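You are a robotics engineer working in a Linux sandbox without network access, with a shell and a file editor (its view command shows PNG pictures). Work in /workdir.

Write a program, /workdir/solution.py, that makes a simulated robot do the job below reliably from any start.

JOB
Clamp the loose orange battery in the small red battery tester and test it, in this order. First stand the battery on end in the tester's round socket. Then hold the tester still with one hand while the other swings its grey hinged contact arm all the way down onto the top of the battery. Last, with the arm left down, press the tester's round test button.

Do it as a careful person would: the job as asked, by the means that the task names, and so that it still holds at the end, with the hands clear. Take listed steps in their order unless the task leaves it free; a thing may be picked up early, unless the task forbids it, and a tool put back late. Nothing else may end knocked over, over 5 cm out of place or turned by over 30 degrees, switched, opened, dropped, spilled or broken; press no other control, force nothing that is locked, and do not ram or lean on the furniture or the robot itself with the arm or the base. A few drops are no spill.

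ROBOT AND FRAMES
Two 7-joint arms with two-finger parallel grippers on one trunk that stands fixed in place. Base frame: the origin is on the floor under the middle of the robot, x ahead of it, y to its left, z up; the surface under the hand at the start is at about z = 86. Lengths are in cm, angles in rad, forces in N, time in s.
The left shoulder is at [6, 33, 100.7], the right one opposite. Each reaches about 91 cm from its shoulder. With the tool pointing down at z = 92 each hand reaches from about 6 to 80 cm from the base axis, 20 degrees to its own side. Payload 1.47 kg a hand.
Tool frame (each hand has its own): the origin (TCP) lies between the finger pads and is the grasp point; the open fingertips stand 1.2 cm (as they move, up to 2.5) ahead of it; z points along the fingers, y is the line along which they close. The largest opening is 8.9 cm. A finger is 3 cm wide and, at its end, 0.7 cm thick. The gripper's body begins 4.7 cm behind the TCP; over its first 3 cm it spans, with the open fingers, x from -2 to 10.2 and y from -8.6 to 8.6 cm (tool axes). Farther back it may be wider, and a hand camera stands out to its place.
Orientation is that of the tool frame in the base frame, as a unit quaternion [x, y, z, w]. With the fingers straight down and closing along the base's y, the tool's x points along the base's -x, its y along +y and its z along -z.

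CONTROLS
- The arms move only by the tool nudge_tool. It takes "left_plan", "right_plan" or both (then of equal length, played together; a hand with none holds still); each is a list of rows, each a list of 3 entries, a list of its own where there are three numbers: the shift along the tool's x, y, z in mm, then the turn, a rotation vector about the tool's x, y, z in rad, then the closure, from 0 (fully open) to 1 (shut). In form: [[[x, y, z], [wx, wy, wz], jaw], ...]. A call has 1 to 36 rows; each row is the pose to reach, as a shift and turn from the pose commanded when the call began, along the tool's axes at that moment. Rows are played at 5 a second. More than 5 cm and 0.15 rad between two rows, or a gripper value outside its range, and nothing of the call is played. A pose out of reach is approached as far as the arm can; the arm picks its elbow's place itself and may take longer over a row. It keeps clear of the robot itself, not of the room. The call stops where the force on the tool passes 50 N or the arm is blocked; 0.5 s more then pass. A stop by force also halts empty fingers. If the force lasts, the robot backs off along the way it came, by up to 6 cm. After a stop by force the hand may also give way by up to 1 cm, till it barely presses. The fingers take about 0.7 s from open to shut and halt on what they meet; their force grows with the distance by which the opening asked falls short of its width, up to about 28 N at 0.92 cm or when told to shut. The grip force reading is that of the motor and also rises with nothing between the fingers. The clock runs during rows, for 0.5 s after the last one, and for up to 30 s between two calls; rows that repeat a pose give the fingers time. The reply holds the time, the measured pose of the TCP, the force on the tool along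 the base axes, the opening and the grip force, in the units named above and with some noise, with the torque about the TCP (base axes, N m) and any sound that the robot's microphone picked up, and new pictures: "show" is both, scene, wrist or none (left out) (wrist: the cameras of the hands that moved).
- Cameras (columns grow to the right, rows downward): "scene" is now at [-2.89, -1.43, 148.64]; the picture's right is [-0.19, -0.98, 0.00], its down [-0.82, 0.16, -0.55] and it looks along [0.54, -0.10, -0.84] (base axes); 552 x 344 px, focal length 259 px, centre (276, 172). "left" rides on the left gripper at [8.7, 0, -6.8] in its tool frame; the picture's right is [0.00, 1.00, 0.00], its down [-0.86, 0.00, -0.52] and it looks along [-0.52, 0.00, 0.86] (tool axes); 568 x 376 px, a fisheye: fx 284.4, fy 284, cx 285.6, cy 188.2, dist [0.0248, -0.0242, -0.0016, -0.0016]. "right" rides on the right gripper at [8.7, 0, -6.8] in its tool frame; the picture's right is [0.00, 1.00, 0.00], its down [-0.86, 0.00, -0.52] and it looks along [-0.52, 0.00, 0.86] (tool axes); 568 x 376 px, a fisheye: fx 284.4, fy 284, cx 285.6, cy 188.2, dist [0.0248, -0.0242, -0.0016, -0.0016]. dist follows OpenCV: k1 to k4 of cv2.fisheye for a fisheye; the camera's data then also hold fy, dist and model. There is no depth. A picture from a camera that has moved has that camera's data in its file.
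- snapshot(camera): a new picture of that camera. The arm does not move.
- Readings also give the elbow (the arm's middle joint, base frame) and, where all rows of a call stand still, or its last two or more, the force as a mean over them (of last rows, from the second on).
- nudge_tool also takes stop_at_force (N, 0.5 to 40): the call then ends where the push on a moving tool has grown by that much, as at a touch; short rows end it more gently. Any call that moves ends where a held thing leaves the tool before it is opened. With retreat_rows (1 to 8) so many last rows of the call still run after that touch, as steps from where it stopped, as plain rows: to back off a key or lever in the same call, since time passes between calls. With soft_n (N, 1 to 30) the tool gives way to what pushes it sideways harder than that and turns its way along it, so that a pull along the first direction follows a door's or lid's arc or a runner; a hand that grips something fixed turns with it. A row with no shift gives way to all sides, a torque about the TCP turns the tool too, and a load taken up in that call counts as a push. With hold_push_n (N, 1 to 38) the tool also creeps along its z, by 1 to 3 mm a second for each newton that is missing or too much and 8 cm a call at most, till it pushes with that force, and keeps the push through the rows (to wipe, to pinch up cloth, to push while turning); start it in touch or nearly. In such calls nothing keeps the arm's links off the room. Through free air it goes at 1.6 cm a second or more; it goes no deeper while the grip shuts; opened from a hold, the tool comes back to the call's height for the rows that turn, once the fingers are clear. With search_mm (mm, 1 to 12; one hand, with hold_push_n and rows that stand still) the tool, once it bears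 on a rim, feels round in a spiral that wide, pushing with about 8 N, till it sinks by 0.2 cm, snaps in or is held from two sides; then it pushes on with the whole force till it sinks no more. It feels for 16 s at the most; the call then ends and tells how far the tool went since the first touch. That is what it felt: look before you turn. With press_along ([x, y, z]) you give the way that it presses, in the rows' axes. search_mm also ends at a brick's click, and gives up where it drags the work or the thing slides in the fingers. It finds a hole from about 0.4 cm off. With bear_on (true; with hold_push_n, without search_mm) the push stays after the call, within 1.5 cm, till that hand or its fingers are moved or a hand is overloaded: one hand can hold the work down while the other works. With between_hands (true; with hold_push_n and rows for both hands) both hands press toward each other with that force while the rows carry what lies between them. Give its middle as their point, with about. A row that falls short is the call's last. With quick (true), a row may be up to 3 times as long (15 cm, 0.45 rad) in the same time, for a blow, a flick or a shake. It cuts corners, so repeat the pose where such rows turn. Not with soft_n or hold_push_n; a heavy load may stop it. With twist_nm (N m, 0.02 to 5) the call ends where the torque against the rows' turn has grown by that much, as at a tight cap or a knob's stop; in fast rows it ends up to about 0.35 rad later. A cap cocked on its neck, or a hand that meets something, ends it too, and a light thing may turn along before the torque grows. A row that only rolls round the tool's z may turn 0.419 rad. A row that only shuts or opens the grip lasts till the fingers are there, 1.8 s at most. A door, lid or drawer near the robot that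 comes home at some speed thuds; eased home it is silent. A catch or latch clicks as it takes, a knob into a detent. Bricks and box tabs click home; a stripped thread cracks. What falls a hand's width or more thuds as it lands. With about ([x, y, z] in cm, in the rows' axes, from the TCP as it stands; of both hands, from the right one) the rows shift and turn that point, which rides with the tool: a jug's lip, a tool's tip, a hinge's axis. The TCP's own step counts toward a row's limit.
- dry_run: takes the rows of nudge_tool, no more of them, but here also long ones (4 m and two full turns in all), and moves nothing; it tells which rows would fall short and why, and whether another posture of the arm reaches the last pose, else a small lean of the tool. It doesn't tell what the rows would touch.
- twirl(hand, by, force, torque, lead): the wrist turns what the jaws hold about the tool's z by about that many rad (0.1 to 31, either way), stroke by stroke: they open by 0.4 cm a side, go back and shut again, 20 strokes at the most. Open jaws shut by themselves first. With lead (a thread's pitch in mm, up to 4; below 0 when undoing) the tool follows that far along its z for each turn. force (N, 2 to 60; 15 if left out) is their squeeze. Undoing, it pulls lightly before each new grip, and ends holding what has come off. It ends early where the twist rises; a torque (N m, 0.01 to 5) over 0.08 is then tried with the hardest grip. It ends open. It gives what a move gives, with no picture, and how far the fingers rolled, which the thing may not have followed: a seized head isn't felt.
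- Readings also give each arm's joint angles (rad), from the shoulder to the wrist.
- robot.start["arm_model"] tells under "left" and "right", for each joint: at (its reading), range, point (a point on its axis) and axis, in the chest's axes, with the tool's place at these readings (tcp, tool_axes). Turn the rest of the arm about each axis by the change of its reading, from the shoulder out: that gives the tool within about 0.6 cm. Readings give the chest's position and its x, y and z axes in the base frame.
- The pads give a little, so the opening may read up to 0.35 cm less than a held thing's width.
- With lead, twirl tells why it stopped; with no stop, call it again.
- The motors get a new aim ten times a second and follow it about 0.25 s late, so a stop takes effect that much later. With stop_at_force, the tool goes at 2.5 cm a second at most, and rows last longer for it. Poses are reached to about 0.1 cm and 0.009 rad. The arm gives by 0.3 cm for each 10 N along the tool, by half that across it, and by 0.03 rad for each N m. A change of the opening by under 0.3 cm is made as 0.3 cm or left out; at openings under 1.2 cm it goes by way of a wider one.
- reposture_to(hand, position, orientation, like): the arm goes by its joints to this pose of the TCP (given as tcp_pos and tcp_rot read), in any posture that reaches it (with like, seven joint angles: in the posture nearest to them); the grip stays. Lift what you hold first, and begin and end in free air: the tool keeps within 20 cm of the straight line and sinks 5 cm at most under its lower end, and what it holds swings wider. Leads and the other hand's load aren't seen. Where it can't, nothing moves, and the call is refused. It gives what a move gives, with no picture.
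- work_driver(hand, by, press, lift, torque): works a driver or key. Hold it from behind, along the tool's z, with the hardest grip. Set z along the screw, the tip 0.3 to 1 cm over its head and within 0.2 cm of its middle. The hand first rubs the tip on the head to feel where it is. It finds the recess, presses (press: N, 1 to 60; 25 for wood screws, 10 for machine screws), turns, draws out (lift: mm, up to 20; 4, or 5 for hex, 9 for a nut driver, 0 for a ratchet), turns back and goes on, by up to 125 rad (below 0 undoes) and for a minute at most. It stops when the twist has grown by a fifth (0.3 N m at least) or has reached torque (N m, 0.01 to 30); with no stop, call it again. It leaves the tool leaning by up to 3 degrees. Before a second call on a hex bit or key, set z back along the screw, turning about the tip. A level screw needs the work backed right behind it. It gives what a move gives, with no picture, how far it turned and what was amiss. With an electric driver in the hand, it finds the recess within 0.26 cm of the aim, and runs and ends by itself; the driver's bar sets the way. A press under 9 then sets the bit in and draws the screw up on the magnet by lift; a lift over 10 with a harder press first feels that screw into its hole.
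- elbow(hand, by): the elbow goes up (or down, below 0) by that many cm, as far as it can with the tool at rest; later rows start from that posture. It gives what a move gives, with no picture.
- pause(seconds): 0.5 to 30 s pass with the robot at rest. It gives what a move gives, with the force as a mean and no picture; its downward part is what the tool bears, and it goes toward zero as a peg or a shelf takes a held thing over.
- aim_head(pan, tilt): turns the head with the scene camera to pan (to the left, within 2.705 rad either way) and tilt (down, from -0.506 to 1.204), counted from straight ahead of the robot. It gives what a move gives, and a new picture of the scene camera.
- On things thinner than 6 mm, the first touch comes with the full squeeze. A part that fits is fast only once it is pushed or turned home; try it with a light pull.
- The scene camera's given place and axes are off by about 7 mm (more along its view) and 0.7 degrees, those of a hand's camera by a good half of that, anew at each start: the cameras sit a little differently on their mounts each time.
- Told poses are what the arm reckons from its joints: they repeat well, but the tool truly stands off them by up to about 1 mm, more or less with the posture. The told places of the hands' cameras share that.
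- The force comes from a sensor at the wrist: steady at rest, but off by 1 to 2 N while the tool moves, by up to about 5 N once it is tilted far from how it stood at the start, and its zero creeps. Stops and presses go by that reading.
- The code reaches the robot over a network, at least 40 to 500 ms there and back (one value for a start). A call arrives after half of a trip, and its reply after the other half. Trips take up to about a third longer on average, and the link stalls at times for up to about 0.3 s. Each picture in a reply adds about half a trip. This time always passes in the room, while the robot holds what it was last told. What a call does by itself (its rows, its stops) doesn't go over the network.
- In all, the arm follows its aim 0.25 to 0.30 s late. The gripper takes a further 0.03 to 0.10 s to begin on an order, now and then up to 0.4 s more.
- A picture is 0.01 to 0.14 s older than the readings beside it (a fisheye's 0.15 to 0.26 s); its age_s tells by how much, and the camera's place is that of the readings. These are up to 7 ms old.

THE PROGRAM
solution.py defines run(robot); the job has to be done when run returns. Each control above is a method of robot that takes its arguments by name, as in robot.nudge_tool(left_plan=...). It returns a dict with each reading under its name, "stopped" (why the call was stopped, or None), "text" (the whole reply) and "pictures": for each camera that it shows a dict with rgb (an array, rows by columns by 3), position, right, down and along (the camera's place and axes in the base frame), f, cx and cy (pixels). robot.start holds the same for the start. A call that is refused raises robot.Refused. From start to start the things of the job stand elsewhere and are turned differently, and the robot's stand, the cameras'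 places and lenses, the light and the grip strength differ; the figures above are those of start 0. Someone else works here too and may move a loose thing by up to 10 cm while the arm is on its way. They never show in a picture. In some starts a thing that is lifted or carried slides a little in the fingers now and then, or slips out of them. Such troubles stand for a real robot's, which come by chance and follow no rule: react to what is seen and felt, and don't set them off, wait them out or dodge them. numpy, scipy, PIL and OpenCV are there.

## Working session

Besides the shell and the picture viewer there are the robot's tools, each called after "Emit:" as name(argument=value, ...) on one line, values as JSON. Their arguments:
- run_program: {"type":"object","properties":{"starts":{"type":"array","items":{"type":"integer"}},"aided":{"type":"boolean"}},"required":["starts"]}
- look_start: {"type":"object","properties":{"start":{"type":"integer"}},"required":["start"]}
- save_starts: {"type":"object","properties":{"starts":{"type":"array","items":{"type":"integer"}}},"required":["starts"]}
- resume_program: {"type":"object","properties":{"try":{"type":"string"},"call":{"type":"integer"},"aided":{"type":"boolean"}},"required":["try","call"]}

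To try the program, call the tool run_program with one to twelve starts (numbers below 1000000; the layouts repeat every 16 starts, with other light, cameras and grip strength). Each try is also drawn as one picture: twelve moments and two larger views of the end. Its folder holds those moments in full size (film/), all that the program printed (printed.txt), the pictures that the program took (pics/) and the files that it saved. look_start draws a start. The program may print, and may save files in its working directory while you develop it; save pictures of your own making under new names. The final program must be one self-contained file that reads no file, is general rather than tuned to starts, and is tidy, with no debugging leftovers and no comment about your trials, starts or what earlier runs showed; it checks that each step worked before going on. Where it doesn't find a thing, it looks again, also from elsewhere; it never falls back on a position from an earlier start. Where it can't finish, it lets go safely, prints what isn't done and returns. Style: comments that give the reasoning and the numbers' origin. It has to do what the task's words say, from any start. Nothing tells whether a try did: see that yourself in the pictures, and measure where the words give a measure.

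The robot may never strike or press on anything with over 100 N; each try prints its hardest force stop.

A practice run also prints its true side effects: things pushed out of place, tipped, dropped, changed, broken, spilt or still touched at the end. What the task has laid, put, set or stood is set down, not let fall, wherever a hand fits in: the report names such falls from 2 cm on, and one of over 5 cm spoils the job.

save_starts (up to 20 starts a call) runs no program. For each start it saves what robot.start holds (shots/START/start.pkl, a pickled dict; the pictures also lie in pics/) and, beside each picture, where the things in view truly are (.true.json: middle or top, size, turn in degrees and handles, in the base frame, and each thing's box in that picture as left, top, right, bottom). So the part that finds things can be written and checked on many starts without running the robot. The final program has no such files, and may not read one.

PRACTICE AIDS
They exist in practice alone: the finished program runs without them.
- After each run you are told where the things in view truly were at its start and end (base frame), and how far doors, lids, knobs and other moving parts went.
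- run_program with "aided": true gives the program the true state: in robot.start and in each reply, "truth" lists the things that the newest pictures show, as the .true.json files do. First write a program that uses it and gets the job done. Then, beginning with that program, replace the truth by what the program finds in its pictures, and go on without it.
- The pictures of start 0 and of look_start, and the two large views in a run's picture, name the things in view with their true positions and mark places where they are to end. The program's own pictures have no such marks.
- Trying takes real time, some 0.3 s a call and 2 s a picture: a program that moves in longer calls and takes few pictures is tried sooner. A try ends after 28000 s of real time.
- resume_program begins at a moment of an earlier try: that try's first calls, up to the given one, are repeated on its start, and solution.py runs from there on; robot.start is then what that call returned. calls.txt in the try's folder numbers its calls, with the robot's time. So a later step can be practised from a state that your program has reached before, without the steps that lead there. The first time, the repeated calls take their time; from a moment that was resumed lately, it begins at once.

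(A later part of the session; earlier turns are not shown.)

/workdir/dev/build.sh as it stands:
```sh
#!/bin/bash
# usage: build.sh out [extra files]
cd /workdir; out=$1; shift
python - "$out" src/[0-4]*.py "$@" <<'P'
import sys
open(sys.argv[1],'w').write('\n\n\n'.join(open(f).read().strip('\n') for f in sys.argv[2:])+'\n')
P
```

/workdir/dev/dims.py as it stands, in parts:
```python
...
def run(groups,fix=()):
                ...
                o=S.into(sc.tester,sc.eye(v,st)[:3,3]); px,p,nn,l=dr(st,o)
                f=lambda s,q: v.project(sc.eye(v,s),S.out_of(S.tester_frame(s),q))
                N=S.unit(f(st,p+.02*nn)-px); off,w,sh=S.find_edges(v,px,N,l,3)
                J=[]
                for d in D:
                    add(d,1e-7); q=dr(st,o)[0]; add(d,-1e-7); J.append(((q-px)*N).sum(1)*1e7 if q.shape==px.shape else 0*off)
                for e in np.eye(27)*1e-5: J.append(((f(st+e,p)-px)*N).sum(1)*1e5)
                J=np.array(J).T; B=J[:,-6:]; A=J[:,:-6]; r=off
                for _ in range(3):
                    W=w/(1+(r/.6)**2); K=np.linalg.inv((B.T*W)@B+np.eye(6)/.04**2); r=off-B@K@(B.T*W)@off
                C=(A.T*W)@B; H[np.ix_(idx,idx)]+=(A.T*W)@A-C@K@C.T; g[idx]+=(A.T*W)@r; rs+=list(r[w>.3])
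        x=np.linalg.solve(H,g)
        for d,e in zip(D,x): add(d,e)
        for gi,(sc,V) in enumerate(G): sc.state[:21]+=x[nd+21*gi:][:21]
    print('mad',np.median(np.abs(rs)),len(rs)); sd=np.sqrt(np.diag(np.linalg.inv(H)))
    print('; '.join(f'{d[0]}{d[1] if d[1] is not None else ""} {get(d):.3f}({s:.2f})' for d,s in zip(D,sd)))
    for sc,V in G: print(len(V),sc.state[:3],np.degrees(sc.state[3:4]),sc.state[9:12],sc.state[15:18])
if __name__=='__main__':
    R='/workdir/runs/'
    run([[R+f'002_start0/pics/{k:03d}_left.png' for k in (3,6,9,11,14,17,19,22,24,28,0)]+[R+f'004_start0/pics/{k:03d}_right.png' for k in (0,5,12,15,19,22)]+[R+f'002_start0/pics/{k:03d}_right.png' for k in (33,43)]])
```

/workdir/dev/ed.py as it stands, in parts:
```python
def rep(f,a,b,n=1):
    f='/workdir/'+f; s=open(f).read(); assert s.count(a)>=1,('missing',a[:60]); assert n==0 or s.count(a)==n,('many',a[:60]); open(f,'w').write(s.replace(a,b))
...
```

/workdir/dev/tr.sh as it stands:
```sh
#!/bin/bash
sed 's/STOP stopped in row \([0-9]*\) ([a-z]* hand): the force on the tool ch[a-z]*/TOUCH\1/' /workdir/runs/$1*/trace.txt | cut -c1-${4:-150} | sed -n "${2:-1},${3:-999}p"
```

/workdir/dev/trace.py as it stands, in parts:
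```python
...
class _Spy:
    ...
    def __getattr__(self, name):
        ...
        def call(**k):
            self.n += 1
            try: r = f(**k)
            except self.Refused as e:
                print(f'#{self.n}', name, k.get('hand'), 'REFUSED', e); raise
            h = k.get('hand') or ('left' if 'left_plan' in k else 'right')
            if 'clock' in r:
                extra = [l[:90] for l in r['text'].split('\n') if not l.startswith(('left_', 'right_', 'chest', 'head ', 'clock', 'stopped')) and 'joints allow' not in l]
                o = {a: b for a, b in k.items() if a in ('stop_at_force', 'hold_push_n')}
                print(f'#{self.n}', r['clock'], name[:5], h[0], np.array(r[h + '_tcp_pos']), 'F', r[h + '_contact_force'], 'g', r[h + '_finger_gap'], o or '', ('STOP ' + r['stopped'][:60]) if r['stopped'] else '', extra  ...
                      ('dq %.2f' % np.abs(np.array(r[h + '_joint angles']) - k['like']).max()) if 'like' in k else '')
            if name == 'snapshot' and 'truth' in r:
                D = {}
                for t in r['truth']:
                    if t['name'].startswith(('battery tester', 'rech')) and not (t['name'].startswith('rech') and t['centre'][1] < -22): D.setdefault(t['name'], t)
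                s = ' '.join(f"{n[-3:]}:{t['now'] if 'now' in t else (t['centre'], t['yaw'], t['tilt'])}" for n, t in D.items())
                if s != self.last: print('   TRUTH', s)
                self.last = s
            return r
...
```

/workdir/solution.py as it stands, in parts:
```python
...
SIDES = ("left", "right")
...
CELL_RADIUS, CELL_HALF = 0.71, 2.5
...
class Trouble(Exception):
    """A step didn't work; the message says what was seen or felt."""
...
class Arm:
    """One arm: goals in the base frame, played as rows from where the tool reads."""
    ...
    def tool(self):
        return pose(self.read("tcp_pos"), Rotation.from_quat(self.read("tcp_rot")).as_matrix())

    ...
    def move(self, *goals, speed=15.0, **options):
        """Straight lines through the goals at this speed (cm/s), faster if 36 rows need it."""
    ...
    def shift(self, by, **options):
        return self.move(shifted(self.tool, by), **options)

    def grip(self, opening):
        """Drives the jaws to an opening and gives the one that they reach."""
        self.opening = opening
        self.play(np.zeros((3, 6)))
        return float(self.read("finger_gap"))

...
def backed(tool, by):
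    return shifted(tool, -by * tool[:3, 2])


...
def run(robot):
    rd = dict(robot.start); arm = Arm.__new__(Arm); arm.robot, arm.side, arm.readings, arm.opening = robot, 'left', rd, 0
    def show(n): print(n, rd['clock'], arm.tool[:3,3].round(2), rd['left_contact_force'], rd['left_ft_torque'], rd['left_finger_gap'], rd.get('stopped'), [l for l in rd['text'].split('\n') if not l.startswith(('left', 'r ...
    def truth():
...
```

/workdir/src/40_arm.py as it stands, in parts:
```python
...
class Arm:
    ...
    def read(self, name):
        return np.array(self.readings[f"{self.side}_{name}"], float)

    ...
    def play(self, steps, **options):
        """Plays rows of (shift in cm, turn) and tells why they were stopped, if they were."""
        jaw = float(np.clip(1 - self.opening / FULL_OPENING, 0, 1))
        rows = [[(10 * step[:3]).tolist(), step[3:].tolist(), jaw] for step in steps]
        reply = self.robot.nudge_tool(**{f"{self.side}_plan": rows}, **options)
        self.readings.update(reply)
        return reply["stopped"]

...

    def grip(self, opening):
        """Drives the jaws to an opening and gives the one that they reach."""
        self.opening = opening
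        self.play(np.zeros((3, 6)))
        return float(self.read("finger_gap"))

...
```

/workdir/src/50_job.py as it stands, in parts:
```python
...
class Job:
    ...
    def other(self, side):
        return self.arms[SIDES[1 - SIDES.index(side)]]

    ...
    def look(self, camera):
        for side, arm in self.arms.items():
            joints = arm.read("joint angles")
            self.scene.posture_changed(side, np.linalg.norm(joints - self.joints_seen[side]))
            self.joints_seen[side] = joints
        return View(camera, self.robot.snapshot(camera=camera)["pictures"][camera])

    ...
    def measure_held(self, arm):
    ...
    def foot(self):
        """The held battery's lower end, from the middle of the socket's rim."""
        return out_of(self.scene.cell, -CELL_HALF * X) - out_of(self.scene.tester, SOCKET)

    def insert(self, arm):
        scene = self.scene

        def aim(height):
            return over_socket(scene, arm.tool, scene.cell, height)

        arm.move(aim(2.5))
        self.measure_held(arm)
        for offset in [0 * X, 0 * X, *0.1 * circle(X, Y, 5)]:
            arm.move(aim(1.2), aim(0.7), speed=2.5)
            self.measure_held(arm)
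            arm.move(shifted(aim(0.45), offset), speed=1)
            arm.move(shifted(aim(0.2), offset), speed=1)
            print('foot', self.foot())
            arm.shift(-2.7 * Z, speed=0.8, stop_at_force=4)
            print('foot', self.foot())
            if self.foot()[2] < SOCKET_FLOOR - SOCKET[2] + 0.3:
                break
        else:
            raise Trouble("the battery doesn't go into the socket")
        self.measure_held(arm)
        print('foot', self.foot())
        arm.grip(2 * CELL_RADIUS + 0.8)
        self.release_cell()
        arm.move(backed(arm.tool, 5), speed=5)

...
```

Emit:
resume_program(try="007_start1", call=44, aided=true)

```text
start 1: the program ran to its end; ended at 88 s after 12 calls; force stops 0; side effects: cell is still touched; picture: runs/008_start1/film.png
truly, at the start (base frame, cm): rechargeable battery middle [37.5, 12.0, 86.7], turned -90.0 degrees; tester slot top [50.1, -1.2, 87.9], turned -166.0 degrees; battery tester middle [46.9, -2.9, 90.2], turned -166.0 degrees; battery tester contact arm middle [50.6, -3.4, 95.6], turned to 95.0 degrees (shut 0.0, open 95.0); battery tester test button middle [44.6, -1.9, 87.7], slid to -0.0 (shut 0.0, open 0.2); rechargeable battery middle [34.5, -25.0, 86.7], turned -90.0 degrees; rolled socks middle [53.5, -37.0, 88.3]; checked tea towel middle [62.7, 24.8, 86.1], its own corners [[50.5, 37.3, 86.1], [50.0, 13.5, 86.1], [74.1, 12.8, 86.1], [74.6, 36.7, 86.1]], 100% lying open; rolled socks middle [62.5, -37.0, 88.6]; middle bench drawer middle [42.2, -8.3, 72.2], slid to 0.0 (shut 0.0, open 32.8)
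truly, at the end (base frame, cm): rechargeable battery middle [50.0, -1.4, 90.5], turned -75.0 degrees; tester slot top [49.9, -1.4, 87.9], turned -168.0 degrees; battery tester middle [46.7, -2.8, 90.2], turned -168.0 degrees; battery tester contact arm middle [50.4, -3.6, 95.6], turned to 95.0 degrees (shut 0.0, open 95.0); battery tester test button middle [44.4, -1.9, 87.7], slid to -0.0 (shut 0.0, open 0.2); middle bench drawer middle [42.2, -8.3, 72.2], slid to 0.0 (shut 0.0, open 32.8); checked tea towel middle [62.7, 24.8, 86.1], its own corners [[50.5, 37.3, 86.1], [50.0, 13.5, 86.1], [74.1, 12.8, 86.1], [74.6, 36.7, 86.1]], 100% lying open; rechargeable battery middle [34.5, -25.0, 86.7], turned -90.0 degrees; battery charger power switch middle [77.5, -11.5, 88.4], slid to 0.0 (shut 0.0, open 1.2); battery charger fast switch middle [77.5, -22.5, 88.4], slid to 0.0 (shut 0.0, open 1.2); battery charger middle [81.0, -17.0, 89.7], turned -90.0 degrees; rolled socks middle [53.5, -37.0, 88.3]; wind-up lantern crank middle [89.0, 3.5, 89.5], turned to -0.0 degrees (shut 0.0, open 360.0); rolled socks middle [62.5, -37.0, 88.6]; wind-up lantern middle [89.0, 10.0, 98.3], turned -90.0 degrees; battery charger contact arm middle [86.2, -17.0, 95.4], turned to 95.0 degrees (shut 0.0, open 95.0)
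truly, parts that move: battery tester contact arm turns from 0 (shut) to 95 (open) degrees: 95 at the start, 95 to 95 on the way, 95 at the end; battery tester test button slides from 0 (shut) to 2 (open) mm: -0 at the start, -0 to -0 on the way, -0 at the end; middle bench drawer slides from 0 (shut) to 328 (open) mm: 0 at the start, 0 to 0 on the way, 0 at the end; battery charger power switch slides from 0 (shut) to 12 (open) mm: 0 at the start, 0 to 0 on the way, 0 at the end; battery charger fast switch slides from 0 (shut) to 12 (open) mm: 0 at the start, 0 to 0 on the way, 0 at the end; wind-up lantern crank turns from 0 (shut) to 360 (open) degrees: -0 at the start, -0 to -0 on the way, -0 at the end; battery charger contact arm turns from 0 (shut) to 95 (open) degrees: 95 at the start, 95 to 95 on the way, 95 at the end
start 71.9 [50.02  0.79 93.21] [-0.6, 0.2, 6.1] [-0.05, -0.02, 0.0] 1.36 None ['the left tool went since the first touch: [-0.09, -0.03, -1.1]']
3 74.5 [49.95  0.81 93.19] [1.4, -0.4, 2.2] [0.02, -0.06, 0.04] 1.36 None []
    attery [49.9, -1.3, 90.9] -75.0 1    tester [46.7, -2.8, 90.2] -168.0 0
6 77.2 [49.95  0.82 93.18] [0.6, 1.3, 5.6] [-0.02, -0.05, 0.03] 1.36 None []
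    attery [49.9, -1.3, 90.9] -75.0 2    tester [46.7, -2.8, 90.2] -168.0 0
9 80.0 [49.96  0.81 93.02] [0.1, 0.6, 8.2] [-0.13, -0.01, 0.01] 1.36 None []
    attery [49.9, -1.3, 90.7] -75.0 2    tester [46.7, -2.8, 90.2] -168.0 0
12 82.8 [49.98  0.81 92.87] [-1.4, 1.1, 11.6] [-0.12, 0.01, 0.0] 1.36 None []
    attery [49.9, -1.3, 90.5] -75.0 2    tester [46.7, -2.8, 90.2] -168.0 0
16 85.5 [50.01  0.7  92.8 ] [-2.6, 0.8, 15.6] [-0.25, 0.05, -0.05] 1.36 None []
    attery [50.0, -1.4, 90.5] -75.0 0    tester [46.7, -2.8, 90.2] -168.0 0
22 88.3 [50.    0.64 92.32] [-4.8, 1.6, 19.7] [-0.33, 0.09, -0.08] 1.36 None []
    attery [50.0, -1.4, 90.5] -75.0 0    tester [46.7, -2.8, 90.2] -168.0 0
```

```bash
cd /workdir; cat > dev/x0.py <<'E'
def setup(robot):
    rd = dict(robot.start); arms = {}
    for s in SIDES:
        a = Arm.__new__(Arm); a.robot, a.side, a.readings = robot, s, rd
        a.opening = 0 if rd[s + '_grasp_force'] > 3 else rd[s + '_finger_gap']; arms[s] = a
    def show(n, s='left'): print(n, rd['clock'], arms[s].tool[:3,3].round(2), rd[s + '_contact_force'], rd[s + '_ft_torque'], rd[s + '_finger_gap'], (rd.get('stopped') or '')[:70], [l for l in rd['text'].split('\n') if not l.startswith(('left', 'right', 'chest', 'head ', 'clock', 'stopped'))])
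    def truth(c='right'):
        for t in robot.snapshot(camera=c)['truth']:
            if t['name'] in ('rechargeable battery', 'battery tester') and t['centre'][1] > -20: print('   ', t['name'][-6:], t['centre'], t['yaw'], t['tilt'], end='')
            if t['name'].startswith('battery tester ') and 'now' in t: print('  ', t['name'][-6:], t['now'], end='')
        print()
    return rd, arms, show, truth
E
cat > dev/x1.py <<'E'
def run(robot):
    rd, arms, show, truth = setup(robot); arm = arms['left']
    show('start'); truth()
    arm.grip(2.3); show('open'); truth()
    arm.move(backed(arm.tool, 5), speed=5); show('back'); truth(); truth('left')
E
dev/build.sh solution.py dev/x0.py dev/x1.py
```

```text
(no output)
```

Emit:
resume_program(try="007_start1", call=44, aided=true)

```text
start 1: the program ran to its end; ended at 76 s after 6 calls; force stops 0; side effects: none; picture: runs/009_start1/film.png
truly, at the start (base frame, cm): rechargeable battery middle [37.5, 12.0, 86.7], turned -90.0 degrees; tester slot top [50.1, -1.2, 87.9], turned -166.0 degrees; battery tester middle [46.9, -2.9, 90.2], turned -166.0 degrees; battery tester contact arm middle [50.6, -3.4, 95.6], turned to 95.0 degrees (shut 0.0, open 95.0); battery tester test button middle [44.6, -1.9, 87.7], slid to -0.0 (shut 0.0, open 0.2); rechargeable battery middle [34.5, -25.0, 86.7], turned -90.0 degrees; rolled socks middle [53.5, -37.0, 88.3]; checked tea towel middle [62.7, 24.8, 86.1], its own corners [[50.5, 37.3, 86.1], [50.0, 13.5, 86.1], [74.1, 12.8, 86.1], [74.6, 36.7, 86.1]], 100% lying open; rolled socks middle [62.5, -37.0, 88.6]; middle bench drawer middle [42.2, -8.3, 72.2], slid to 0.0 (shut 0.0, open 32.8)
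truly, at the end (base frame, cm): rechargeable battery middle [50.0, -1.3, 90.9], turned -76.0 degrees; tester slot top [50.0, -1.4, 87.9], turned -168.0 degrees; battery tester middle [46.7, -2.9, 90.2], turned -168.0 degrees; battery tester contact arm middle [50.5, -3.6, 95.6], turned to 95.0 degrees (shut 0.0, open 95.0); battery tester test button middle [44.5, -1.9, 87.7], slid to -0.0 (shut 0.0, open 0.2); checked tea towel middle [62.7, 24.8, 86.1], its own corners [[50.5, 37.3, 86.1], [50.0, 13.5, 86.1], [74.1, 12.8, 86.1], [74.6, 36.7, 86.1]], 100% lying open; middle bench drawer middle [42.2, -8.3, 72.2], slid to 0.0 (shut 0.0, open 32.8); rechargeable battery middle [34.5, -25.0, 86.7], turned -90.0 degrees; battery charger power switch middle [77.5, -11.5, 88.4], slid to 0.0 (shut 0.0, open 1.2); battery charger fast switch middle [77.5, -22.5, 88.4], slid to 0.0 (shut 0.0, open 1.2); battery charger middle [81.0, -17.0, 89.7], turned -90.0 degrees; wind-up lantern middle [89.0, 10.0, 98.3], turned -90.0 degrees; wind-up lantern crank middle [89.0, 3.5, 89.5], turned to -0.0 degrees (shut 0.0, open 360.0); rolled socks middle [53.5, -37.0, 88.3]; battery charger contact arm middle [86.2, -17.0, 95.4], turned to 95.0 degrees (shut 0.0, open 95.0); rolled socks middle [62.5, -37.0, 88.6]
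truly, parts that move: battery tester contact arm turns from 0 (shut) to 95 (open) degrees: 95 at the start, 95 to 95 on the way, 95 at the end; battery tester test button slides from 0 (shut) to 2 (open) mm: -0 at the start, -0 to -0 on the way, -0 at the end; middle bench drawer slides from 0 (shut) to 328 (open) mm: 0 at the start, 0 to 0 on the way, 0 at the end; battery charger power switch slides from 0 (shut) to 12 (open) mm: 0 at the start, 0 to 0 on the way, 0 at the end; battery charger fast switch slides from 0 (shut) to 12 (open) mm: 0 at the start, 0 to 0 on the way, 0 at the end; wind-up lantern crank turns from 0 (shut) to 360 (open) degrees: -0 at the start, -0 to -0 on the way, -0 at the end; battery charger contact arm turns from 0 (shut) to 95 (open) degrees: 95 at the start, 95 to 95 on the way, 95 at the end
start 71.9 [50.02  0.79 93.21] [-0.6, 0.2, 6.1] [-0.05, -0.02, 0.0] 1.36  ['the left tool went since the first touch: [-0.09, -0.03, -1.1]']
    attery [50.0, -1.3, 90.9] -76.0 1    tester [46.7, -2.9, 90.2] -168.0 0   ct arm 95.0   button -0.0
open 73.8 [50.02  0.79 93.21] [-0.1, -0.2, 0.1] [0.04, -0.02, 0.01] 2.24  []
    attery [50.0, -1.3, 90.9] -76.0 2    tester [46.7, -2.9, 90.2] -168.0 0   ct arm 95.0   button -0.0
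back 75.8 [50.    3.72 96.82] [-0.1, -0.1, 0.0] [0.03, -0.02, 0.02] 2.24  []
    attery [50.0, -1.3, 90.9] -76.0 2    tester [46.7, -2.9, 90.2] -168.0 0   ct arm 95.0   button -0.0
    attery [50.0, -1.3, 90.9] -76.0 2    tester [46.7, -2.9, 90.2] -168.0 0   ct arm 95.0   button -0.0
```

```bash
cd /workdir/dev; cat ed.py; python - <<'E'
from ed import *
rep('src/40_arm.py', '''    def grip(self, opening):''', '''    def bear_down(self, force, seconds=2, **options):
        """Pushes straight down with this force (N), following whatever gives way."""
        return self.play(np.zeros((5 * seconds, 6)), hold_push_n=force,
                         press_along=(-Z @ self.tool[:3, :3]).tolist(), **options)

    def grip(self, opening):''')
s=open('/workdir/src/50_job.py').read()
a=s.index("        for offset in [0 * X"); b=s.index("        arm.grip(2 * CELL_RADIUS + 0.8)")
s=s[:a]+'''        for _ in range(3):
            arm.move(aim(0.7), speed=2.5)
            self.measure_held(arm)
            arm.move(aim(0.25), speed=1)
            print('foot', self.foot())
            arm.bear_down(12, search_mm=3)
            print('foot', self.foot())
            if self.foot()[2] < -1:
                break
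        else:
            raise Trouble("the battery doesn't go into the socket")
        self.look(self.other(arm.side).side)
        arm.bear_down(15)
        print('foot', self.foot())
        arm.bear_down(2)
        print('foot', self.foot())
'''+s[b:]
s=s.replace('''        arm.move(backed(arm.tool, 5), speed=5)

    def stand''','''        arm.move(backed(arm.tool, 5), speed=5)
        self.look('left'); self.look('right')

    def stand''')
open('/workdir/src/50_job.py','w').write(s)
E
cd ..; dev/build.sh solution.py src/50_job.py dev/trace.py
```

```text
def rep(f,a,b,n=1):
    f='/workdir/'+f; s=open(f).read(); assert s.count(a)>=1,('missing',a[:60]); assert n==0 or s.count(a)==n,('many',a[:60]); open(f,'w').write(s.replace(a,b))
def span(f,a,b,new):
    f='/workdir/'+f; s=open(f).read(); i=s.index(a); j=s.index(b,i+1) if b else len(s); open(f,'w').write(s[:i]+new+s[j:])
```

Emit:
run_program(starts=[1,2,3], aided=true)

```text
start 1: the program ran to its end; ended at 132 s after 92 calls; force stops 0; side effects: none; picture: runs/010_start1/film.png
truly, at the start (base frame, cm): rechargeable battery middle [37.5, 12.0, 86.7], turned -90.0 degrees; tester slot top [50.1, -1.2, 87.9], turned -166.0 degrees; battery tester middle [46.9, -2.9, 90.2], turned -166.0 degrees; battery tester contact arm middle [50.6, -3.4, 95.6], turned to 95.0 degrees (shut 0.0, open 95.0); battery tester test button middle [44.6, -1.9, 87.7], slid to -0.0 (shut 0.0, open 0.2); rechargeable battery middle [34.5, -25.0, 86.7], turned -90.0 degrees; rolled socks middle [53.5, -37.0, 88.3]; checked tea towel middle [62.7, 24.8, 86.1], its own corners [[50.5, 37.3, 86.1], [50.0, 13.5, 86.1], [74.1, 12.8, 86.1], [74.6, 36.7, 86.1]], 100% lying open; rolled socks middle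 [62.5, -37.0, 88.6]; middle bench drawer middle [42.2, -8.3, 72.2], slid to 0.0 (shut 0.0, open 32.8)
truly, at the end (base frame, cm): rechargeable battery middle [50.4, -1.1, 90.6], turned -77.0 degrees; tester slot top [50.4, -1.2, 87.9], turned -166.0 degrees; battery tester middle [47.2, -2.8, 90.2], turned -166.0 degrees; battery tester contact arm middle [50.3, -0.9, 93.5], turned to 5.0 degrees (shut 0.0, open 95.0); battery tester test button middle [44.9, -1.9, 87.7], slid to -0.0 (shut 0.0, open 0.2); rechargeable battery middle [34.5, -25.0, 86.7], turned -90.0 degrees; rolled socks middle [53.5, -37.0, 88.3]; press stud middle [54.0, -50.8, 86.6], turned -90.0 degrees; rolled socks middle [62.5, -37.0, 88.6]; press stud middle [54.7, -54.0, 86.6], turned -90.0 degrees; press stud middle [59.0, -49.3, 86.6], turned -90.0 degrees; checked tea towel middle [62.7, 24.8, 86.1], its own corners [[50.5, 37.3, 86.1], [50.0, 13.5, 86.1], [74.1, 12.8, 86.1], [74.6, 36.7, 86.1]], 100% lying open; press stud middle [57.6, -52.9, 86.6], turned -90.0 degrees; press stud middle [54.0, -57.2, 86.6], turned -90.0 degrees; stud tray middle [57.0, -54.0, 86.6], turned -90.0 degrees
truly, parts that move: battery tester contact arm turns from 0 (shut) to 95 (open) degrees: 95 at the start, 4.3 to 95 on the way, 5 at the end; battery tester test button slides from 0 (shut) to 2 (open) mm: -0 at the start, -0 to 2 on the way, -0 at the end; middle bench drawer slides from 0 (shut) to 328 (open) mm: 0 at the start, 0 to 0 on the way, 0 at the end; battery charger power switch slides from 0 (shut) to 12 (open) mm: 0 at the start, 0 to 0 on the way, 0 at the end; battery charger fast switch slides from 0 (shut) to 12 (open) mm: 0 at the start, 0 to 0 on the way, 0 at the end; battery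 charger contact arm turns from 0 (shut) to 95 (open) degrees: 95 at the start, 95 to 95 on the way, 95 at the end; wind-up lantern power switch slides from 0 (shut) to 12 (open) mm: -0 at the start, -0 to -0 on the way, -0 at the end; wind-up lantern crank turns from 0 (shut) to 360 (open) degrees: -0 at the start, -0 to -0 on the way, -0 at the end
#92 132.3 repos r [ 32.93 -33.07 117.94] F [0.2, 0.4, 0.1] g 0.0    dq 0.07

start 2: the program ran to its end; ended at 178 s after 90 calls; force stops 0; side effects: none; picture: runs/010_start2/film.png
truly, at the start (base frame, cm): rechargeable battery middle [37.5, 2.0, 86.7], turned -90.0 degrees; tester slot top [43.9, -3.1, 87.9], turned -141.0 degrees; battery tester middle [41.7, -5.9, 90.2], turned -141.0 degrees; battery tester contact arm middle [45.3, -4.9, 95.6], turned to 95.0 degrees (shut 0.0, open 95.0); battery tester test button middle [39.2, -6.0, 87.7], slid to -0.0 (shut 0.0, open 0.2); rechargeable battery middle [34.5, -35.0, 86.7], turned -90.0 degrees; checked tea towel middle [62.7, 14.8, 86.1], its own corners [[50.5, 27.3, 86.1], [50.0, 3.5, 86.1], [74.1, 2.8, 86.1], [74.6, 26.7, 86.1]], 100% lying open; rolled socks middle [53.5, -47.0, 88.3]; middle bench drawer middle [42.2, -18.3, 72.2], slid to 0.0 (shut 0.0, open 32.8)
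truly, at the end (base frame, cm): rechargeable battery middle [44.0, -3.1, 90.5], turned -33.0 degrees; tester slot top [44.0, -3.2, 87.9], turned -143.0 degrees; battery tester middle [41.6, -5.9, 90.2], turned -143.0 degrees; battery tester contact arm middle [43.8, -2.9, 93.5], turned to 4.8 degrees (shut 0.0, open 95.0); battery tester test button middle [39.2, -5.9, 87.7], slid to -0.0 (shut 0.0, open 0.2); rechargeable battery middle [34.5, -35.0, 86.7], turned -90.0 degrees; rolled socks middle [53.5, -47.0, 88.3]; rolled socks middle [62.5, -47.0, 88.6]; green towel middle [62.6, 44.9, 86.3], its own corners [[49.2, 59.5, 86.3], [48.9, 31.5, 86.3], [75.2, 30.7, 86.3], [75.5, 58.7, 86.3]], 100% lying open
truly, parts that move: battery tester contact arm turns from 0 (shut) to 95 (open) degrees: 95 at the start, 3.7 to 95 on the way, 4.8 at the end; battery tester test button slides from 0 (shut) to 2 (open) mm: -0 at the start, -0 to 2 on the way, -0 at the end; middle bench drawer slides from 0 (shut) to 328 (open) mm: 0 at the start, 0 to 0 on the way, 0 at the end; battery charger power switch slides from 0 (shut) to 12 (open) mm: 0 at the start, 0 to 0 on the way, 0 at the end; wind-up lantern power switch slides from 0 (shut) to 12 (open) mm: -0 at the start, -0 to -0 on the way, -0 at the end; left bench drawer slides from 0 (shut) to 328 (open) mm: 0 at the start, 0 to 0 on the way, 0 at the end; wind-up lantern crank turns from 0 (shut) to 360 (open) degrees: -0 at the start, -0 to -0 on the way, -0 at the end; clothes peg jaw turns from 0 (shut) to 17 (open) degrees: -0 at the start, -0 to -0 on the way, -0 at the end
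#90 177.5 repos r [ 33.06 -32.93 118.01] F [-0.2, -0.4, 0.1] g 0.0    dq 0.02

start 3: the program ran to its end; ended at 149 s after 89 calls; force stops 0; side effects: none; picture: runs/010_start3/film.png
truly, at the start (base frame, cm): rechargeable battery middle [37.5, 2.0, 86.7], turned -90.0 degrees; tester slot top [44.2, 3.8, 87.9], turned -78.0 degrees; battery tester middle [45.6, 0.5, 90.2], turned -78.0 degrees; battery tester contact arm middle [46.4, 4.3, 95.6], turned to 95.0 degrees (shut 0.0, open 95.0); battery tester test button middle [44.7, -1.7, 87.7], slid to -0.0 (shut 0.0, open 0.2); rechargeable battery middle [34.5, -35.0, 86.7], turned -90.0 degrees; checked tea towel middle [62.7, 14.8, 86.1], its own corners [[50.5, 27.3, 86.1], [50.0, 3.5, 86.1], [74.1, 2.8, 86.1], [74.6, 26.7, 86.1]], 100% lying open
truly, at the end (base frame, cm): rechargeable battery middle [44.2, 3.7, 90.6], turned 21.0 degrees; tester slot top [44.4, 3.7, 87.9], turned -78.0 degrees; battery tester middle [45.8, 0.4, 90.2], turned -78.0 degrees; battery tester contact arm middle [44.0, 3.6, 93.5], turned to 5.1 degrees (shut 0.0, open 95.0); battery tester test button middle [44.9, -1.8, 87.7], slid to -0.0 (shut 0.0, open 0.2); rechargeable battery middle [34.5, -35.0, 86.7], turned -90.0 degrees; rolled socks middle [53.5, -47.0, 88.3]; rolled socks middle [62.5, -47.0, 88.6]; green towel middle [62.6, 44.9, 86.3], its own corners [[49.2, 59.5, 86.3], [48.9, 31.5, 86.3], [75.2, 30.7, 86.3], [75.5, 58.7, 86.3]], 100% lying open
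truly, parts that move: battery tester contact arm turns from 0 (shut) to 95 (open) degrees: 95 at the start, 4.4 to 95 on the way, 5.1 at the end; battery tester test button slides from 0 (shut) to 2 (open) mm: -0 at the start, -0 to 2 on the way, -0 at the end; wind-up lantern power switch slides from 0 (shut) to 12 (open) mm: -0 at the start, -0 to -0 on the way, -0 at the end; middle bench drawer slides from 0 (shut) to 328 (open) mm: 0 at the start, 0 to 0 on the way, 0 at the end; battery charger power switch slides from 0 (shut) to 12 (open) mm: 0 at the start, 0 to 0 on the way, 0 at the end; left bench drawer slides from 0 (shut) to 328 (open) mm: 0 at the start, 0 to 0 on the way, 0 at the end; battery charger fast switch slides from 0 (shut) to 12 (open) mm: 0 at the start, 0 to 0 on the way, 0 at the end; wind-up lantern crank turns from 0 (shut) to 360 (open) degrees: -0 at the start, -0 to -0 on the way, -0 at the end
#89 148.5 repos l [ 32.98  33.02 118.01] F [-0.2, -0.1, -0.1] g 0.0    dq 0.05
```

```bash
cd /workdir; for s in 1 2 3; do echo == $s; dev/tr.sh 010_start$s 1 999 175 | sed -n '/^foot/,$p' | grep -v 'repos\|   tester' | grep -E 'foot|over|hold_push|stop_at|TRUTH|heard' | sed "s/'stop_at_force'/s/; s/'hold_push_n'/h/; s/the [a-z]* tool went since the//"; done
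```

```text
== 1
foot [-0.07 -0.06  0.25]
#43 64.4 nudge l [50.46  1.   93.47] F [-0.5, -0.1, 1.3] g 1.36 {h: 12} STOP stopped in row 10 (left hand): it sank and bears again, or i ['the left tool went sinc
foot [ 0.25 -0.1  -1.08]
   TRUTH ery:([50.4, -1.3, 91.3], -75.0, 8) ter:([47.1, -3.1, 90.2], -167.0, 0) arm:95.0 ton:-0.0
#45 67.2 nudge l [50.59  0.95 93.36] F [-3.7, 0.6, 14.2] g 1.36 {h: 15}   
foot [ 0.4  -0.21 -1.16]
#46 69.9 nudge l [50.54  1.02 93.37] F [-0.1, -0.2, 1.1] g 1.36 {h: 2}   
foot [ 0.34 -0.07 -1.18]
   TRUTH ery:([50.5, -1.3, 91.2], -75.0, 7) ter:([47.2, -3.1, 90.2], -166.0, 0) arm:95.0 ton:-0.0
   TRUTH ery:([50.4, -1.2, 91.3], -74.0, 7) ter:([47.1, -3.1, 90.3], -166.0, 0) arm:94.9 ton:-0.0
   TRUTH ery:([50.4, -1.2, 91.2], -74.0, 7) ter:([47.1, -3.0, 90.3], -166.0, 0) arm:94.9 ton:-0.0
#63 97.8 nudge r [50.   -0.78 97.42] F [0.2, -3.6, 3.6] g 0.0 {s: 30}   
#64 99.2 nudge r [49.99 -0.7  97.24] F [0.1, -0.7, 1.5] g 0.0 {s: 3} TOUCH4  
over [ 0.12 -0.32  1.03]
   TRUTH ery:([50.4, -1.0, 91.0], -74.0, 8) ter:([47.1, -2.9, 90.2], -165.0, 0) arm:15.3 ton:-0.0
#66 101.0 nudge r [49.96 -0.55 97.05] F [0.2, -0.4, 1.7] g 0.0 {s: 6} TOUCH5  
over [ 0.09 -0.17  0.84]
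   TRUTH ery:([50.3, -1.0, 90.9], -74.0, 8) ter:([47.1, -2.9, 90.2], -165.0, 0) arm:12.5 ton:-0.0
#68 103.6 nudge r [49.91 -0.56 96.83] F [0.3, 0.9, 1.7] g 0.0 {s: 12} TOUCH9  
over [ 0.04 -0.18  0.62]
   TRUTH ery:([50.3, -1.0, 90.7], -75.0, 7) ter:([47.1, -2.9, 90.2], -165.0, 0) arm:8.5 ton:-0.0
#70 106.6 nudge r [49.93 -0.52 96.46] F [-1.0, -0.1, 3.9] g 0.0 {s: 20} TOUCH12  
over [ 0.06 -0.14  0.25]
   TRUTH ery:([50.4, -1.1, 90.6], -76.0, 6) ter:([47.2, -2.9, 90.2], -165.0, 0) arm:4.3 ton:-0.0
   TRUTH ery:([50.3, -1.1, 90.6], -77.0, 5) ter:([47.2, -2.9, 90.2], -165.0, 0) arm:5.1 ton:-0.0
   TRUTH ery:([50.3, -1.1, 90.6], -77.0, 5) ter:([47.2, -2.9, 90.2], -165.0, 0) arm:5.0 ton:-0.0
#84 124.5 nudge r [44.72 -1.57 90.24] F [-0.6, -0.5, 3.5] g 0.0 {s: 8} TOUCH12 ['heard: click'] 
over [-0.    0.04 -0.25]
#85 126.1 nudge r [44.73 -1.57 90.08] F [-1.5, -0.4, 7.1] g 0.0 {h: 8}   
   TRUTH ery:([50.4, -1.1, 90.6], -77.0, 5) ter:([47.2, -2.8, 90.2], -166.0, 0) arm:5.0 ton:0.2
   TRUTH ery:([50.4, -1.1, 90.6], -77.0, 5) ter:([47.2, -2.8, 90.2], -166.0, 0) arm:5.0 ton:-0.0
== 2
foot [ 0.02 -0.03  0.32]
#42 91.5 nudge r [42.5  -1.55 93.05] F [0.7, -1.2, 6.9] g 1.37 {h: 12}  [' first touch: [-0.1, 0.12, -1.19]'] 
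foot [ 0.   -0.06 -1.55]
   TRUTH ery:([43.8, -3.1, 90.8], -33.0, 2) ter:([41.6, -5.9, 90.2], -142.0, 0) arm:95.0 ton:-0.0
#44 95.1 nudge r [42.51 -1.54 92.8 ] F [-1.3, -3.8, 15.3] g 1.37 {h: 15}   
foot [ 0.04 -0.03 -1.8 ]
#45 98.1 nudge r [42.42 -1.51 92.83] F [0.9, 0.1, 2.2] g 1.37 {h: 2}   
foot [-0.07  0.02 -1.79]
   TRUTH ery:([43.8, -3.0, 90.6], -32.0, 2) ter:([41.5, -5.9, 90.2], -141.0, 0) arm:95.0 ton:-0.0
   TRUTH ery:([43.9, -3.1, 90.6], -33.0, 2) ter:([41.6, -5.9, 90.3], -143.0, 0) arm:95.0 ton:-0.0
#61 127.9 nudge l [43.31 -2.79 97.13] F [0.2, -0.1, 0.1] g 0.0 {s: 30}   
#62 130.2 nudge l [43.38 -2.79 96.57] F [0.4, -0.5, 1.7] g 0.0 {s: 3} TOUCH6   
over [ 0.89 -1.02  0.24]
   TRUTH ery:([43.9, -3.1, 90.6], -33.0, 2) ter:([41.6, -5.9, 90.2], -143.0, 0) arm:4.3 ton:-0.0
#64 132.8 nudge l [43.39 -2.79 96.56] F [0.4, -0.2, 1.7] g 0.0 {s: 6} TOUCH4   
over [ 0.9  -1.02  0.23]
   TRUTH ery:([43.9, -3.1, 90.6], -33.0, 2) ter:([41.6, -5.9, 90.2], -143.0, 0) arm:4.1 ton:-0.0
#66 135.7 nudge l [43.4  -2.8  96.54] F [0.6, -0.7, 1.8] g 0.0 {s: 12} TOUCH6   
over [ 0.91 -1.03  0.21]
   TRUTH ery:([43.9, -3.1, 90.5], -33.0, 2) ter:([41.6, -5.9, 90.2], -143.0, 0) arm:3.9 ton:-0.0
#68 139.3 nudge l [43.39 -2.75 96.53] F [0.1, -0.4, 2.3] g 0.0 {s: 20} TOUCH10  
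over [ 0.9  -0.98  0.2 ]
   TRUTH ery:([43.9, -3.1, 90.5], -33.0, 2) ter:([41.6, -5.9, 90.2], -143.0, 0) arm:3.7 ton:-0.0
   TRUTH ery:([43.9, -3.1, 90.5], -33.0, 2) ter:([41.6, -5.9, 90.3], -143.0, 0) arm:4.8 ton:-0.0
   TRUTH ery:([43.9, -3.1, 90.5], -33.0, 2) ter:([41.6, -5.9, 90.2], -143.0, 0) arm:4.8 ton:-0.0
#82 166.1 nudge r [38.89 -5.66 90.09] F [1.1, 0.7, 1.6] g 0.0 {s: 8} TOUCH12 ['heard: click'] 
over [ 0.    0.08 -0.41]
#83 168.1 nudge r [38.88 -5.65 90.03] F [-0.4, -1.5, 7.7] g 0.0 {h: 8}   
   TRUTH ery:([44.0, -3.1, 90.5], -33.0, 2) ter:([41.6, -5.9, 90.2], -143.0, 0) arm:4.8 ton:0.2
   TRUTH ery:([44.0, -3.1, 90.5], -33.0, 2) ter:([41.6, -5.9, 90.2], -143.0, 0) arm:4.8 ton:-0.0
== 3
foot [-0.02  0.01  0.3 ]
#41 81.2 nudge r [42.07  3.65 93.35] F [-1.5, 0.6, 6.8] g 1.36 {h: 12}  [' first touch: [-0.12, 0.09, -0.97]'] 
foot [ 0.08  0.11 -1.3 ]
   TRUTH ery:([44.2, 3.9, 91.1], 20.0, 6) ter:([45.9, 0.7, 90.2], -78.0, 0) arm:95.0 ton:-0.0
#43 84.0 nudge r [42.15  3.7  92.85] F [-2.4, -2.3, 13.3] g 1.36 {h: 15}   
foot [ 0.2   0.16 -1.78]
#44 86.7 nudge r [42.12  3.51 92.84] F [-0.4, 1.4, 2.4] g 1.36 {h: 2}   
foot [ 0.12 -0.03 -1.81]
   TRUTH ery:([44.3, 3.8, 90.6], 21.0, 4) ter:([45.9, 0.5, 90.2], -78.0, 0) arm:95.0 ton:-0.0
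   TRUTH ery:([44.2, 3.7, 90.6], 21.0, 4) ter:([45.8, 0.5, 90.3], -78.0, 0) arm:95.0 ton:-0.0
   TRUTH ery:([44.2, 3.7, 90.6], 21.0, 4) ter:([45.8, 0.4, 90.3], -78.0, 0) arm:95.0 ton:-0.0
#60 111.7 nudge l [43.62  3.36 97.17] F [0.6, -0.7, -0.2] g 0.0 {s: 30}   
#61 113.5 nudge l [43.61  3.34 96.74] F [0.7, -0.7, 0.8] g 0.0 {s: 3} TOUCH6   
over [1.33 0.33 0.42]
   TRUTH ery:([44.2, 3.7, 90.6], 21.0, 4) ter:([45.8, 0.4, 90.2], -78.0, 0) arm:6.5 ton:-0.0
#63 115.3 nudge l [43.67  3.29 96.7 ] F [0.4, -0.5, 0.2] g 0.0 {s: 6} TOUCH5   
over [1.39 0.28 0.38]
   TRUTH ery:([44.2, 3.7, 90.6], 21.0, 4) ter:([45.8, 0.4, 90.2], -78.0, 0) arm:6.0 ton:-0.0
#65 117.6 nudge l [43.7   3.28 96.62] F [0.3, -0.4, 1.3] g 0.0 {s: 12} TOUCH8   
over [1.42 0.27 0.3 ]
   TRUTH ery:([44.2, 3.7, 90.6], 21.0, 4) ter:([45.8, 0.4, 90.2], -78.0, 0) arm:4.6 ton:-0.0
#67 120.5 nudge l [43.65  3.33 96.6 ] F [0.2, 0.3, 2.5] g 0.0 {s: 20} TOUCH10  
over [1.37 0.32 0.28]
   TRUTH ery:([44.2, 3.7, 90.6], 21.0, 4) ter:([45.8, 0.4, 90.2], -78.0, 0) arm:4.4 ton:-0.0
   TRUTH ery:([44.2, 3.7, 90.6], 21.0, 4) ter:([45.8, 0.4, 90.3], -78.0, 0) arm:5.1 ton:-0.0
   TRUTH ery:([44.2, 3.7, 90.6], 21.0, 4) ter:([45.8, 0.4, 90.2], -78.0, 0) arm:5.1 ton:-0.0
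#81 140.9 nudge l [44.43 -2.08 90.21] F [-1.6, -1.0, 2.2] g 0.0 {s: 8} TOUCH12 ['heard: click'] 
over [ 0.05 -0.06 -0.29]
#82 142.6 nudge l [44.39 -2.08 90.1 ] F [-2.9, -0.4, 7.7] g 0.0 {h: 8}   
   TRUTH ery:([44.3, 3.7, 90.6], 21.0, 4) ter:([45.8, 0.4, 90.2], -77.0, 0) arm:5.1 ton:0.2
   TRUTH ery:([44.2, 3.7, 90.6], 21.0, 4) ter:([45.8, 0.4, 90.2], -78.0, 0) arm:5.1 ton:-0.0
```

```bash
cd /workdir; cat > dev/x1.py <<'E'
def run(robot):
    rd, arms, show, truth = setup(robot); s = 'left' if rd['left_finger_gap'] < 2 else 'right'; arm = arms[s]; o = SIDES[1 - SIDES.index(s)]
    z0 = arm.tool[2, 3]
    for i in range(14):
        arm.shift(-0.2 * Z, speed=0.5)
        print(arm.tool[:3, 3].round(2), rd[s + '_contact_force'], rd[s + '_ft_torque'], 'heard' in rd['text'])
        if i % 4 == 1: truth(o)
        if rd[s + '_contact_force'][2] > 19: break
    truth(o)
E
dev/build.sh solution.py dev/x0.py dev/x1.py; grep -n 'snapshot\|nudge' runs/010_start3/calls.txt | sed -n 28,34p
```

```text
37:37 62.0 s nudge_tool
38:38 62.1 s snapshot
39:39 62.3 s snapshot
40:40 63.5 s nudge_tool
41:41 81.2 s nudge_tool
42:42 81.3 s snapshot
43:43 84.0 s nudge_tool
```

Emit:
resume_program(try="010_start3", call=40, aided=true)

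```text
start 3: the program ran to its end; ended at 82 s after 19 calls; force stops 0; side effects: cell is still touched; picture: runs/011_start3/film.png
truly, at the start (base frame, cm): rechargeable battery middle [37.5, 2.0, 86.7], turned -90.0 degrees; tester slot top [44.2, 3.8, 87.9], turned -78.0 degrees; battery tester middle [45.6, 0.5, 90.2], turned -78.0 degrees; battery tester contact arm middle [46.4, 4.3, 95.6], turned to 95.0 degrees (shut 0.0, open 95.0); battery tester test button middle [44.7, -1.7, 87.7], slid to -0.0 (shut 0.0, open 0.2); rechargeable battery middle [34.5, -35.0, 86.7], turned -90.0 degrees; checked tea towel middle [62.7, 14.8, 86.1], its own corners [[50.5, 27.3, 86.1], [50.0, 3.5, 86.1], [74.1, 2.8, 86.1], [74.6, 26.7, 86.1]], 100% lying open
truly, at the end (base frame, cm): rechargeable battery middle [44.2, 3.9, 90.7], turned 23.0 degrees; tester slot top [44.2, 3.8, 87.9], turned -78.0 degrees; battery tester middle [45.7, 0.6, 90.2], turned -78.0 degrees; battery tester contact arm middle [46.4, 4.3, 95.6], turned to 95.0 degrees (shut 0.0, open 95.0); battery tester test button middle [44.7, -1.7, 87.7], slid to -0.0 (shut 0.0, open 0.2); checked tea towel middle [62.7, 14.8, 86.1], its own corners [[50.5, 27.3, 86.1], [50.0, 3.5, 86.1], [74.1, 2.8, 86.1], [74.6, 26.7, 86.1]], 100% lying open; middle bench drawer middle [42.2, -18.3, 72.2], slid to 0.0 (shut 0.0, open 32.8); left bench drawer middle [42.2, 32.4, 72.1], slid to 0.0 (shut 0.0, open 32.8); green towel middle [62.6, 44.9, 86.3], its own corners [[49.2, 59.5, 86.3], [48.9, 31.5, 86.3], [75.2, 30.7, 86.3], [75.5, 58.7, 86.3]], 100% lying open; rechargeable battery middle [34.5, -35.0, 86.7], turned -90.0 degrees; wind-up lantern power switch middle [83.6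, 2.8, 89.0], slid to -0.0 (shut 0.0, open 1.2); battery charger power switch middle [77.5, -21.5, 88.4], slid to 0.0 (shut 0.0, open 1.2)
truly, parts that move: battery tester contact arm turns from 0 (shut) to 95 (open) degrees: 95 at the start, 95 to 95 on the way, 95 at the end; battery tester test button slides from 0 (shut) to 2 (open) mm: -0 at the start, -0 to -0 on the way, -0 at the end; wind-up lantern power switch slides from 0 (shut) to 12 (open) mm: -0 at the start, -0 to -0 on the way, -0 at the end; middle bench drawer slides from 0 (shut) to 328 (open) mm: 0 at the start, 0 to 0 on the way, 0 at the end; battery charger power switch slides from 0 (shut) to 12 (open) mm: 0 at the start, 0 to 0 on the way, 0 at the end; left bench drawer slides from 0 (shut) to 328 (open) mm: 0 at the start, 0 to 0 on the way, 0 at the end
[42.13  3.49 94.81] [-0.1, -0.2, -0.1] [0.01, 0.0, 0.02] False
[42.14  3.5  94.63] [0.1, -0.1, 0.1] [0.01, 0.02, 0.02] False
    attery [44.2, 3.8, 92.3] 23.0 0    tester [45.6, 0.5, 90.2] -78.0 0   ct arm 95.0   button -0.0
[42.16  3.55 94.5 ] [-0.1, -0.5, 2.6] [0.01, -0.05, 0.01] False
[42.13  3.53 94.44] [-0.3, 0.2, 3.3] [0.02, -0.01, 0.02] False
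[42.11  3.52 94.33] [-0.5, -0.1, 5.0] [-0.01, -0.03, -0.01] False
[42.11  3.52 94.24] [-1.1, -1.0, 6.6] [-0.01, -0.05, 0.0] False
    attery [44.2, 3.9, 91.9] 23.0 1    tester [45.6, 0.5, 90.2] -78.0 0   ct arm 95.0   button -0.0
[42.15  3.52 94.15] [-1.6, -1.5, 7.9] [0.0, -0.07, -0.01] False
[42.13  3.52 94.04] [-2.2, -2.1, 9.1] [-0.03, -0.12, -0.03] False
[42.14  3.53 93.95] [-2.6, -2.6, 10.9] [-0.04, -0.12, -0.03] False
[42.16  3.54 93.84] [-1.3, -2.2, 12.1] [-0.04, -0.2, -0.04] False
    attery [44.2, 3.9, 91.5] 23.0 0    tester [45.7, 0.6, 90.2] -78.0 0   ct arm 95.0   button -0.0
[42.14  3.53 93.59] [-1.5, -2.5, 12.3] [-0.04, -0.19, -0.02] False
[42.16  3.53 93.41] [-1.8, -2.4, 12.5] [-0.06, -0.2, -0.04] False
[42.17  3.53 93.25] [-1.5, -2.4, 11.9] [-0.04, -0.21, -0.03] False
[42.16  3.54 93.06] [-1.5, -3.5, 12.2] [-0.09, -0.21, -0.06] False
    attery [44.2, 3.9, 90.7] 23.0 0    tester [45.7, 0.6, 90.2] -78.0 0   ct arm 95.0   button -0.0
    attery [44.2, 3.9, 90.7] 23.0 0    tester [45.7, 0.6, 90.2] -78.0 0   ct arm 95.0   button -0.0
```

```bash
cd /workdir; grep -B1 -E '^foot' runs/006_start1/trace.txt | grep -v '^--' | cut -c1-100 | sed -n 1,40p; python - <<'E'
import json,glob
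for f in sorted(glob.glob('/workdir/runs/011_start3/pics/*'))[-4:]: print(f)
E
cat shots/1/pics/*left*.true.json | head -c 1500
```

```text
#43 54.2 nudge l [50.07  0.8  94.86] F [0.3, 0.0, -0.2] g 1.36    
foot [-0.04  0.08  0.15]
#44 55.8 nudge l [50.1   0.83 94.61] F [0.1, 0.1, -0.3] g 1.36 {'stop_at_force': 4} STOP stopped in 
foot [-0.01  0.11 -0.1 ]
#49 59.8 nudge l [50.11  0.83 94.92] F [0.1, -0.2, -0.1] g 1.36    
foot [-0.01  0.04  0.23]
#50 61.5 nudge l [50.15  0.84 94.62] F [0.1, 0.3, 0.1] g 1.36 {'stop_at_force': 4} STOP stopped in r
foot [ 0.02  0.06 -0.07]
#55 65.5 nudge l [50.09  0.69 94.87] F [-0.1, -0.1, 0.2] g 1.36    
foot [-0.07 -0.07  0.18]
#56 67.0 nudge l [50.07  0.7  94.68] F [0.0, -0.2, 0.7] g 1.36 {'stop_at_force': 4} STOP stopped in 
foot [-0.09 -0.06 -0.01]
#61 71.2 nudge l [50.26  0.6  94.79] F [0.0, -0.2, 0.0] g 1.36    
foot [ 0.08 -0.16  0.11]
#62 72.7 nudge l [50.23  0.61 94.68] F [-0.3, 0.1, 0.9] g 1.36 {'stop_at_force': 4} STOP stopped in 
foot [ 0.05 -0.15  0.  ]
#67 76.6 nudge l [50.27  0.71 94.91] F [0.0, -0.2, 0.0] g 1.36    
foot [ 0.12 -0.08  0.24]
#68 78.2 nudge l [50.3   0.71 94.65] F [0.0, 0.1, 0.7] g 1.36 {'stop_at_force': 4} STOP stopped in r
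foot [ 0.16 -0.07 -0.02]
#73 82.4 nudge l [50.2   0.8  94.88] F [-0.1, -0.1, 0.0] g 1.36    
foot [0.04 0.08 0.19]
#74 84.0 nudge l [50.22  0.73 94.67] F [-0.2, 0.1, 0.7] g 1.36 {'stop_at_force': 4} STOP stopped in 
foot [ 0.07  0.02 -0.03]
#79 88.1 nudge l [50.11  0.77 94.82] F [0.3, -0.1, -0.1] g 1.36    
foot [-0.06  0.06  0.13]
#80 90.0 nudge l [50.11  0.83 94.19] F [0.3, 0.1, -1.3] g 1.36 {'stop_at_force': 4} STOP stopped in 
foot [-0.05  0.12 -0.5 ]
/workdir/runs/011_start3/pics/072_left.json
/workdir/runs/011_start3/pics/072_left.png
/workdir/runs/011_start3/pics/073_left.json
/workdir/runs/011_start3/pics/073_left.png
{"time_s": 0.0, "things": [{"name": "rechargeable battery", "centre": [37.5, 12.0, 86.7], "size": [1.4, 1.4, 5.0], "yaw": -90.0, "tilt": 90, "foot_top_z": [85.8, 87.5], "box": [252, 89, 266, 128]}, {"name": "tester slot", "top": [50.1, -1.2, 87.9], "size": [1.6, 1.6], "yaw": -166.0}, {"name": "battery tester", "centre": [46.9, -2.9, 90.2], "size": [10.0, 6.5, 8.5], "yaw": -166.0, "tilt": 0, "foot_top_z": [86.0, 94.5], "box": [116, 136, 198, 222]}, {"name": "battery tester contact arm", "centre": [50.6, -3.4, 95.6], "handles": [[50.7, -3.6, 97.4]], "moves": "turns", "axis": [0.97, 0.25, 0.0], "pivot": [47.2, -4.1, 93.2], "now": 95.0, "shut_open": [0.0, 95.0], "box": [135, 209, 161, 246]}, {"name": "battery tester test button", "centre": [44.6, -1.9, 87.7], "handles": [[44.6, -1.9, 87.9]], "moves": "slides", "axis": [0.0, 0.0, -1.0], "now": -0.0, "shut_open": [0.0, 0.2], "box": [161, 154, 174, 169]}, {"name": "rechargeable battery", "centre": [34.5, -25.0, 86.7], "size": [1.4, 1.4, 5.0], "yaw": -90.0, "tilt": 90, "foot_top_z": [85.8, 87.5], "box": [37, 95, 58, 129]}, {"name": "rolled socks", "centre": [53.5, -37.0, 88.3], "corners": [[56.3, -41.1, 87.9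], [56.3, -32.9, 87.9], [51.2, -32.9, 89.1], [51.2, -41.2, 89.1]], "top_z": 90.9, "box": [19, 194, 57, 224]}, {"name": "checked tea towel", "centre": [62.7, 24.8, 86.1], "corners": [[74.1, 12.8, 86.1], [74.6, 36.7, 86.1], [50.5, 37.3, 86.1], [50.0, 13.5, 86.1]], "top_z": 86.1, "own_corners": [[50.5, 37.3, 86.1], [50.0, 13.5, 86.1]
```

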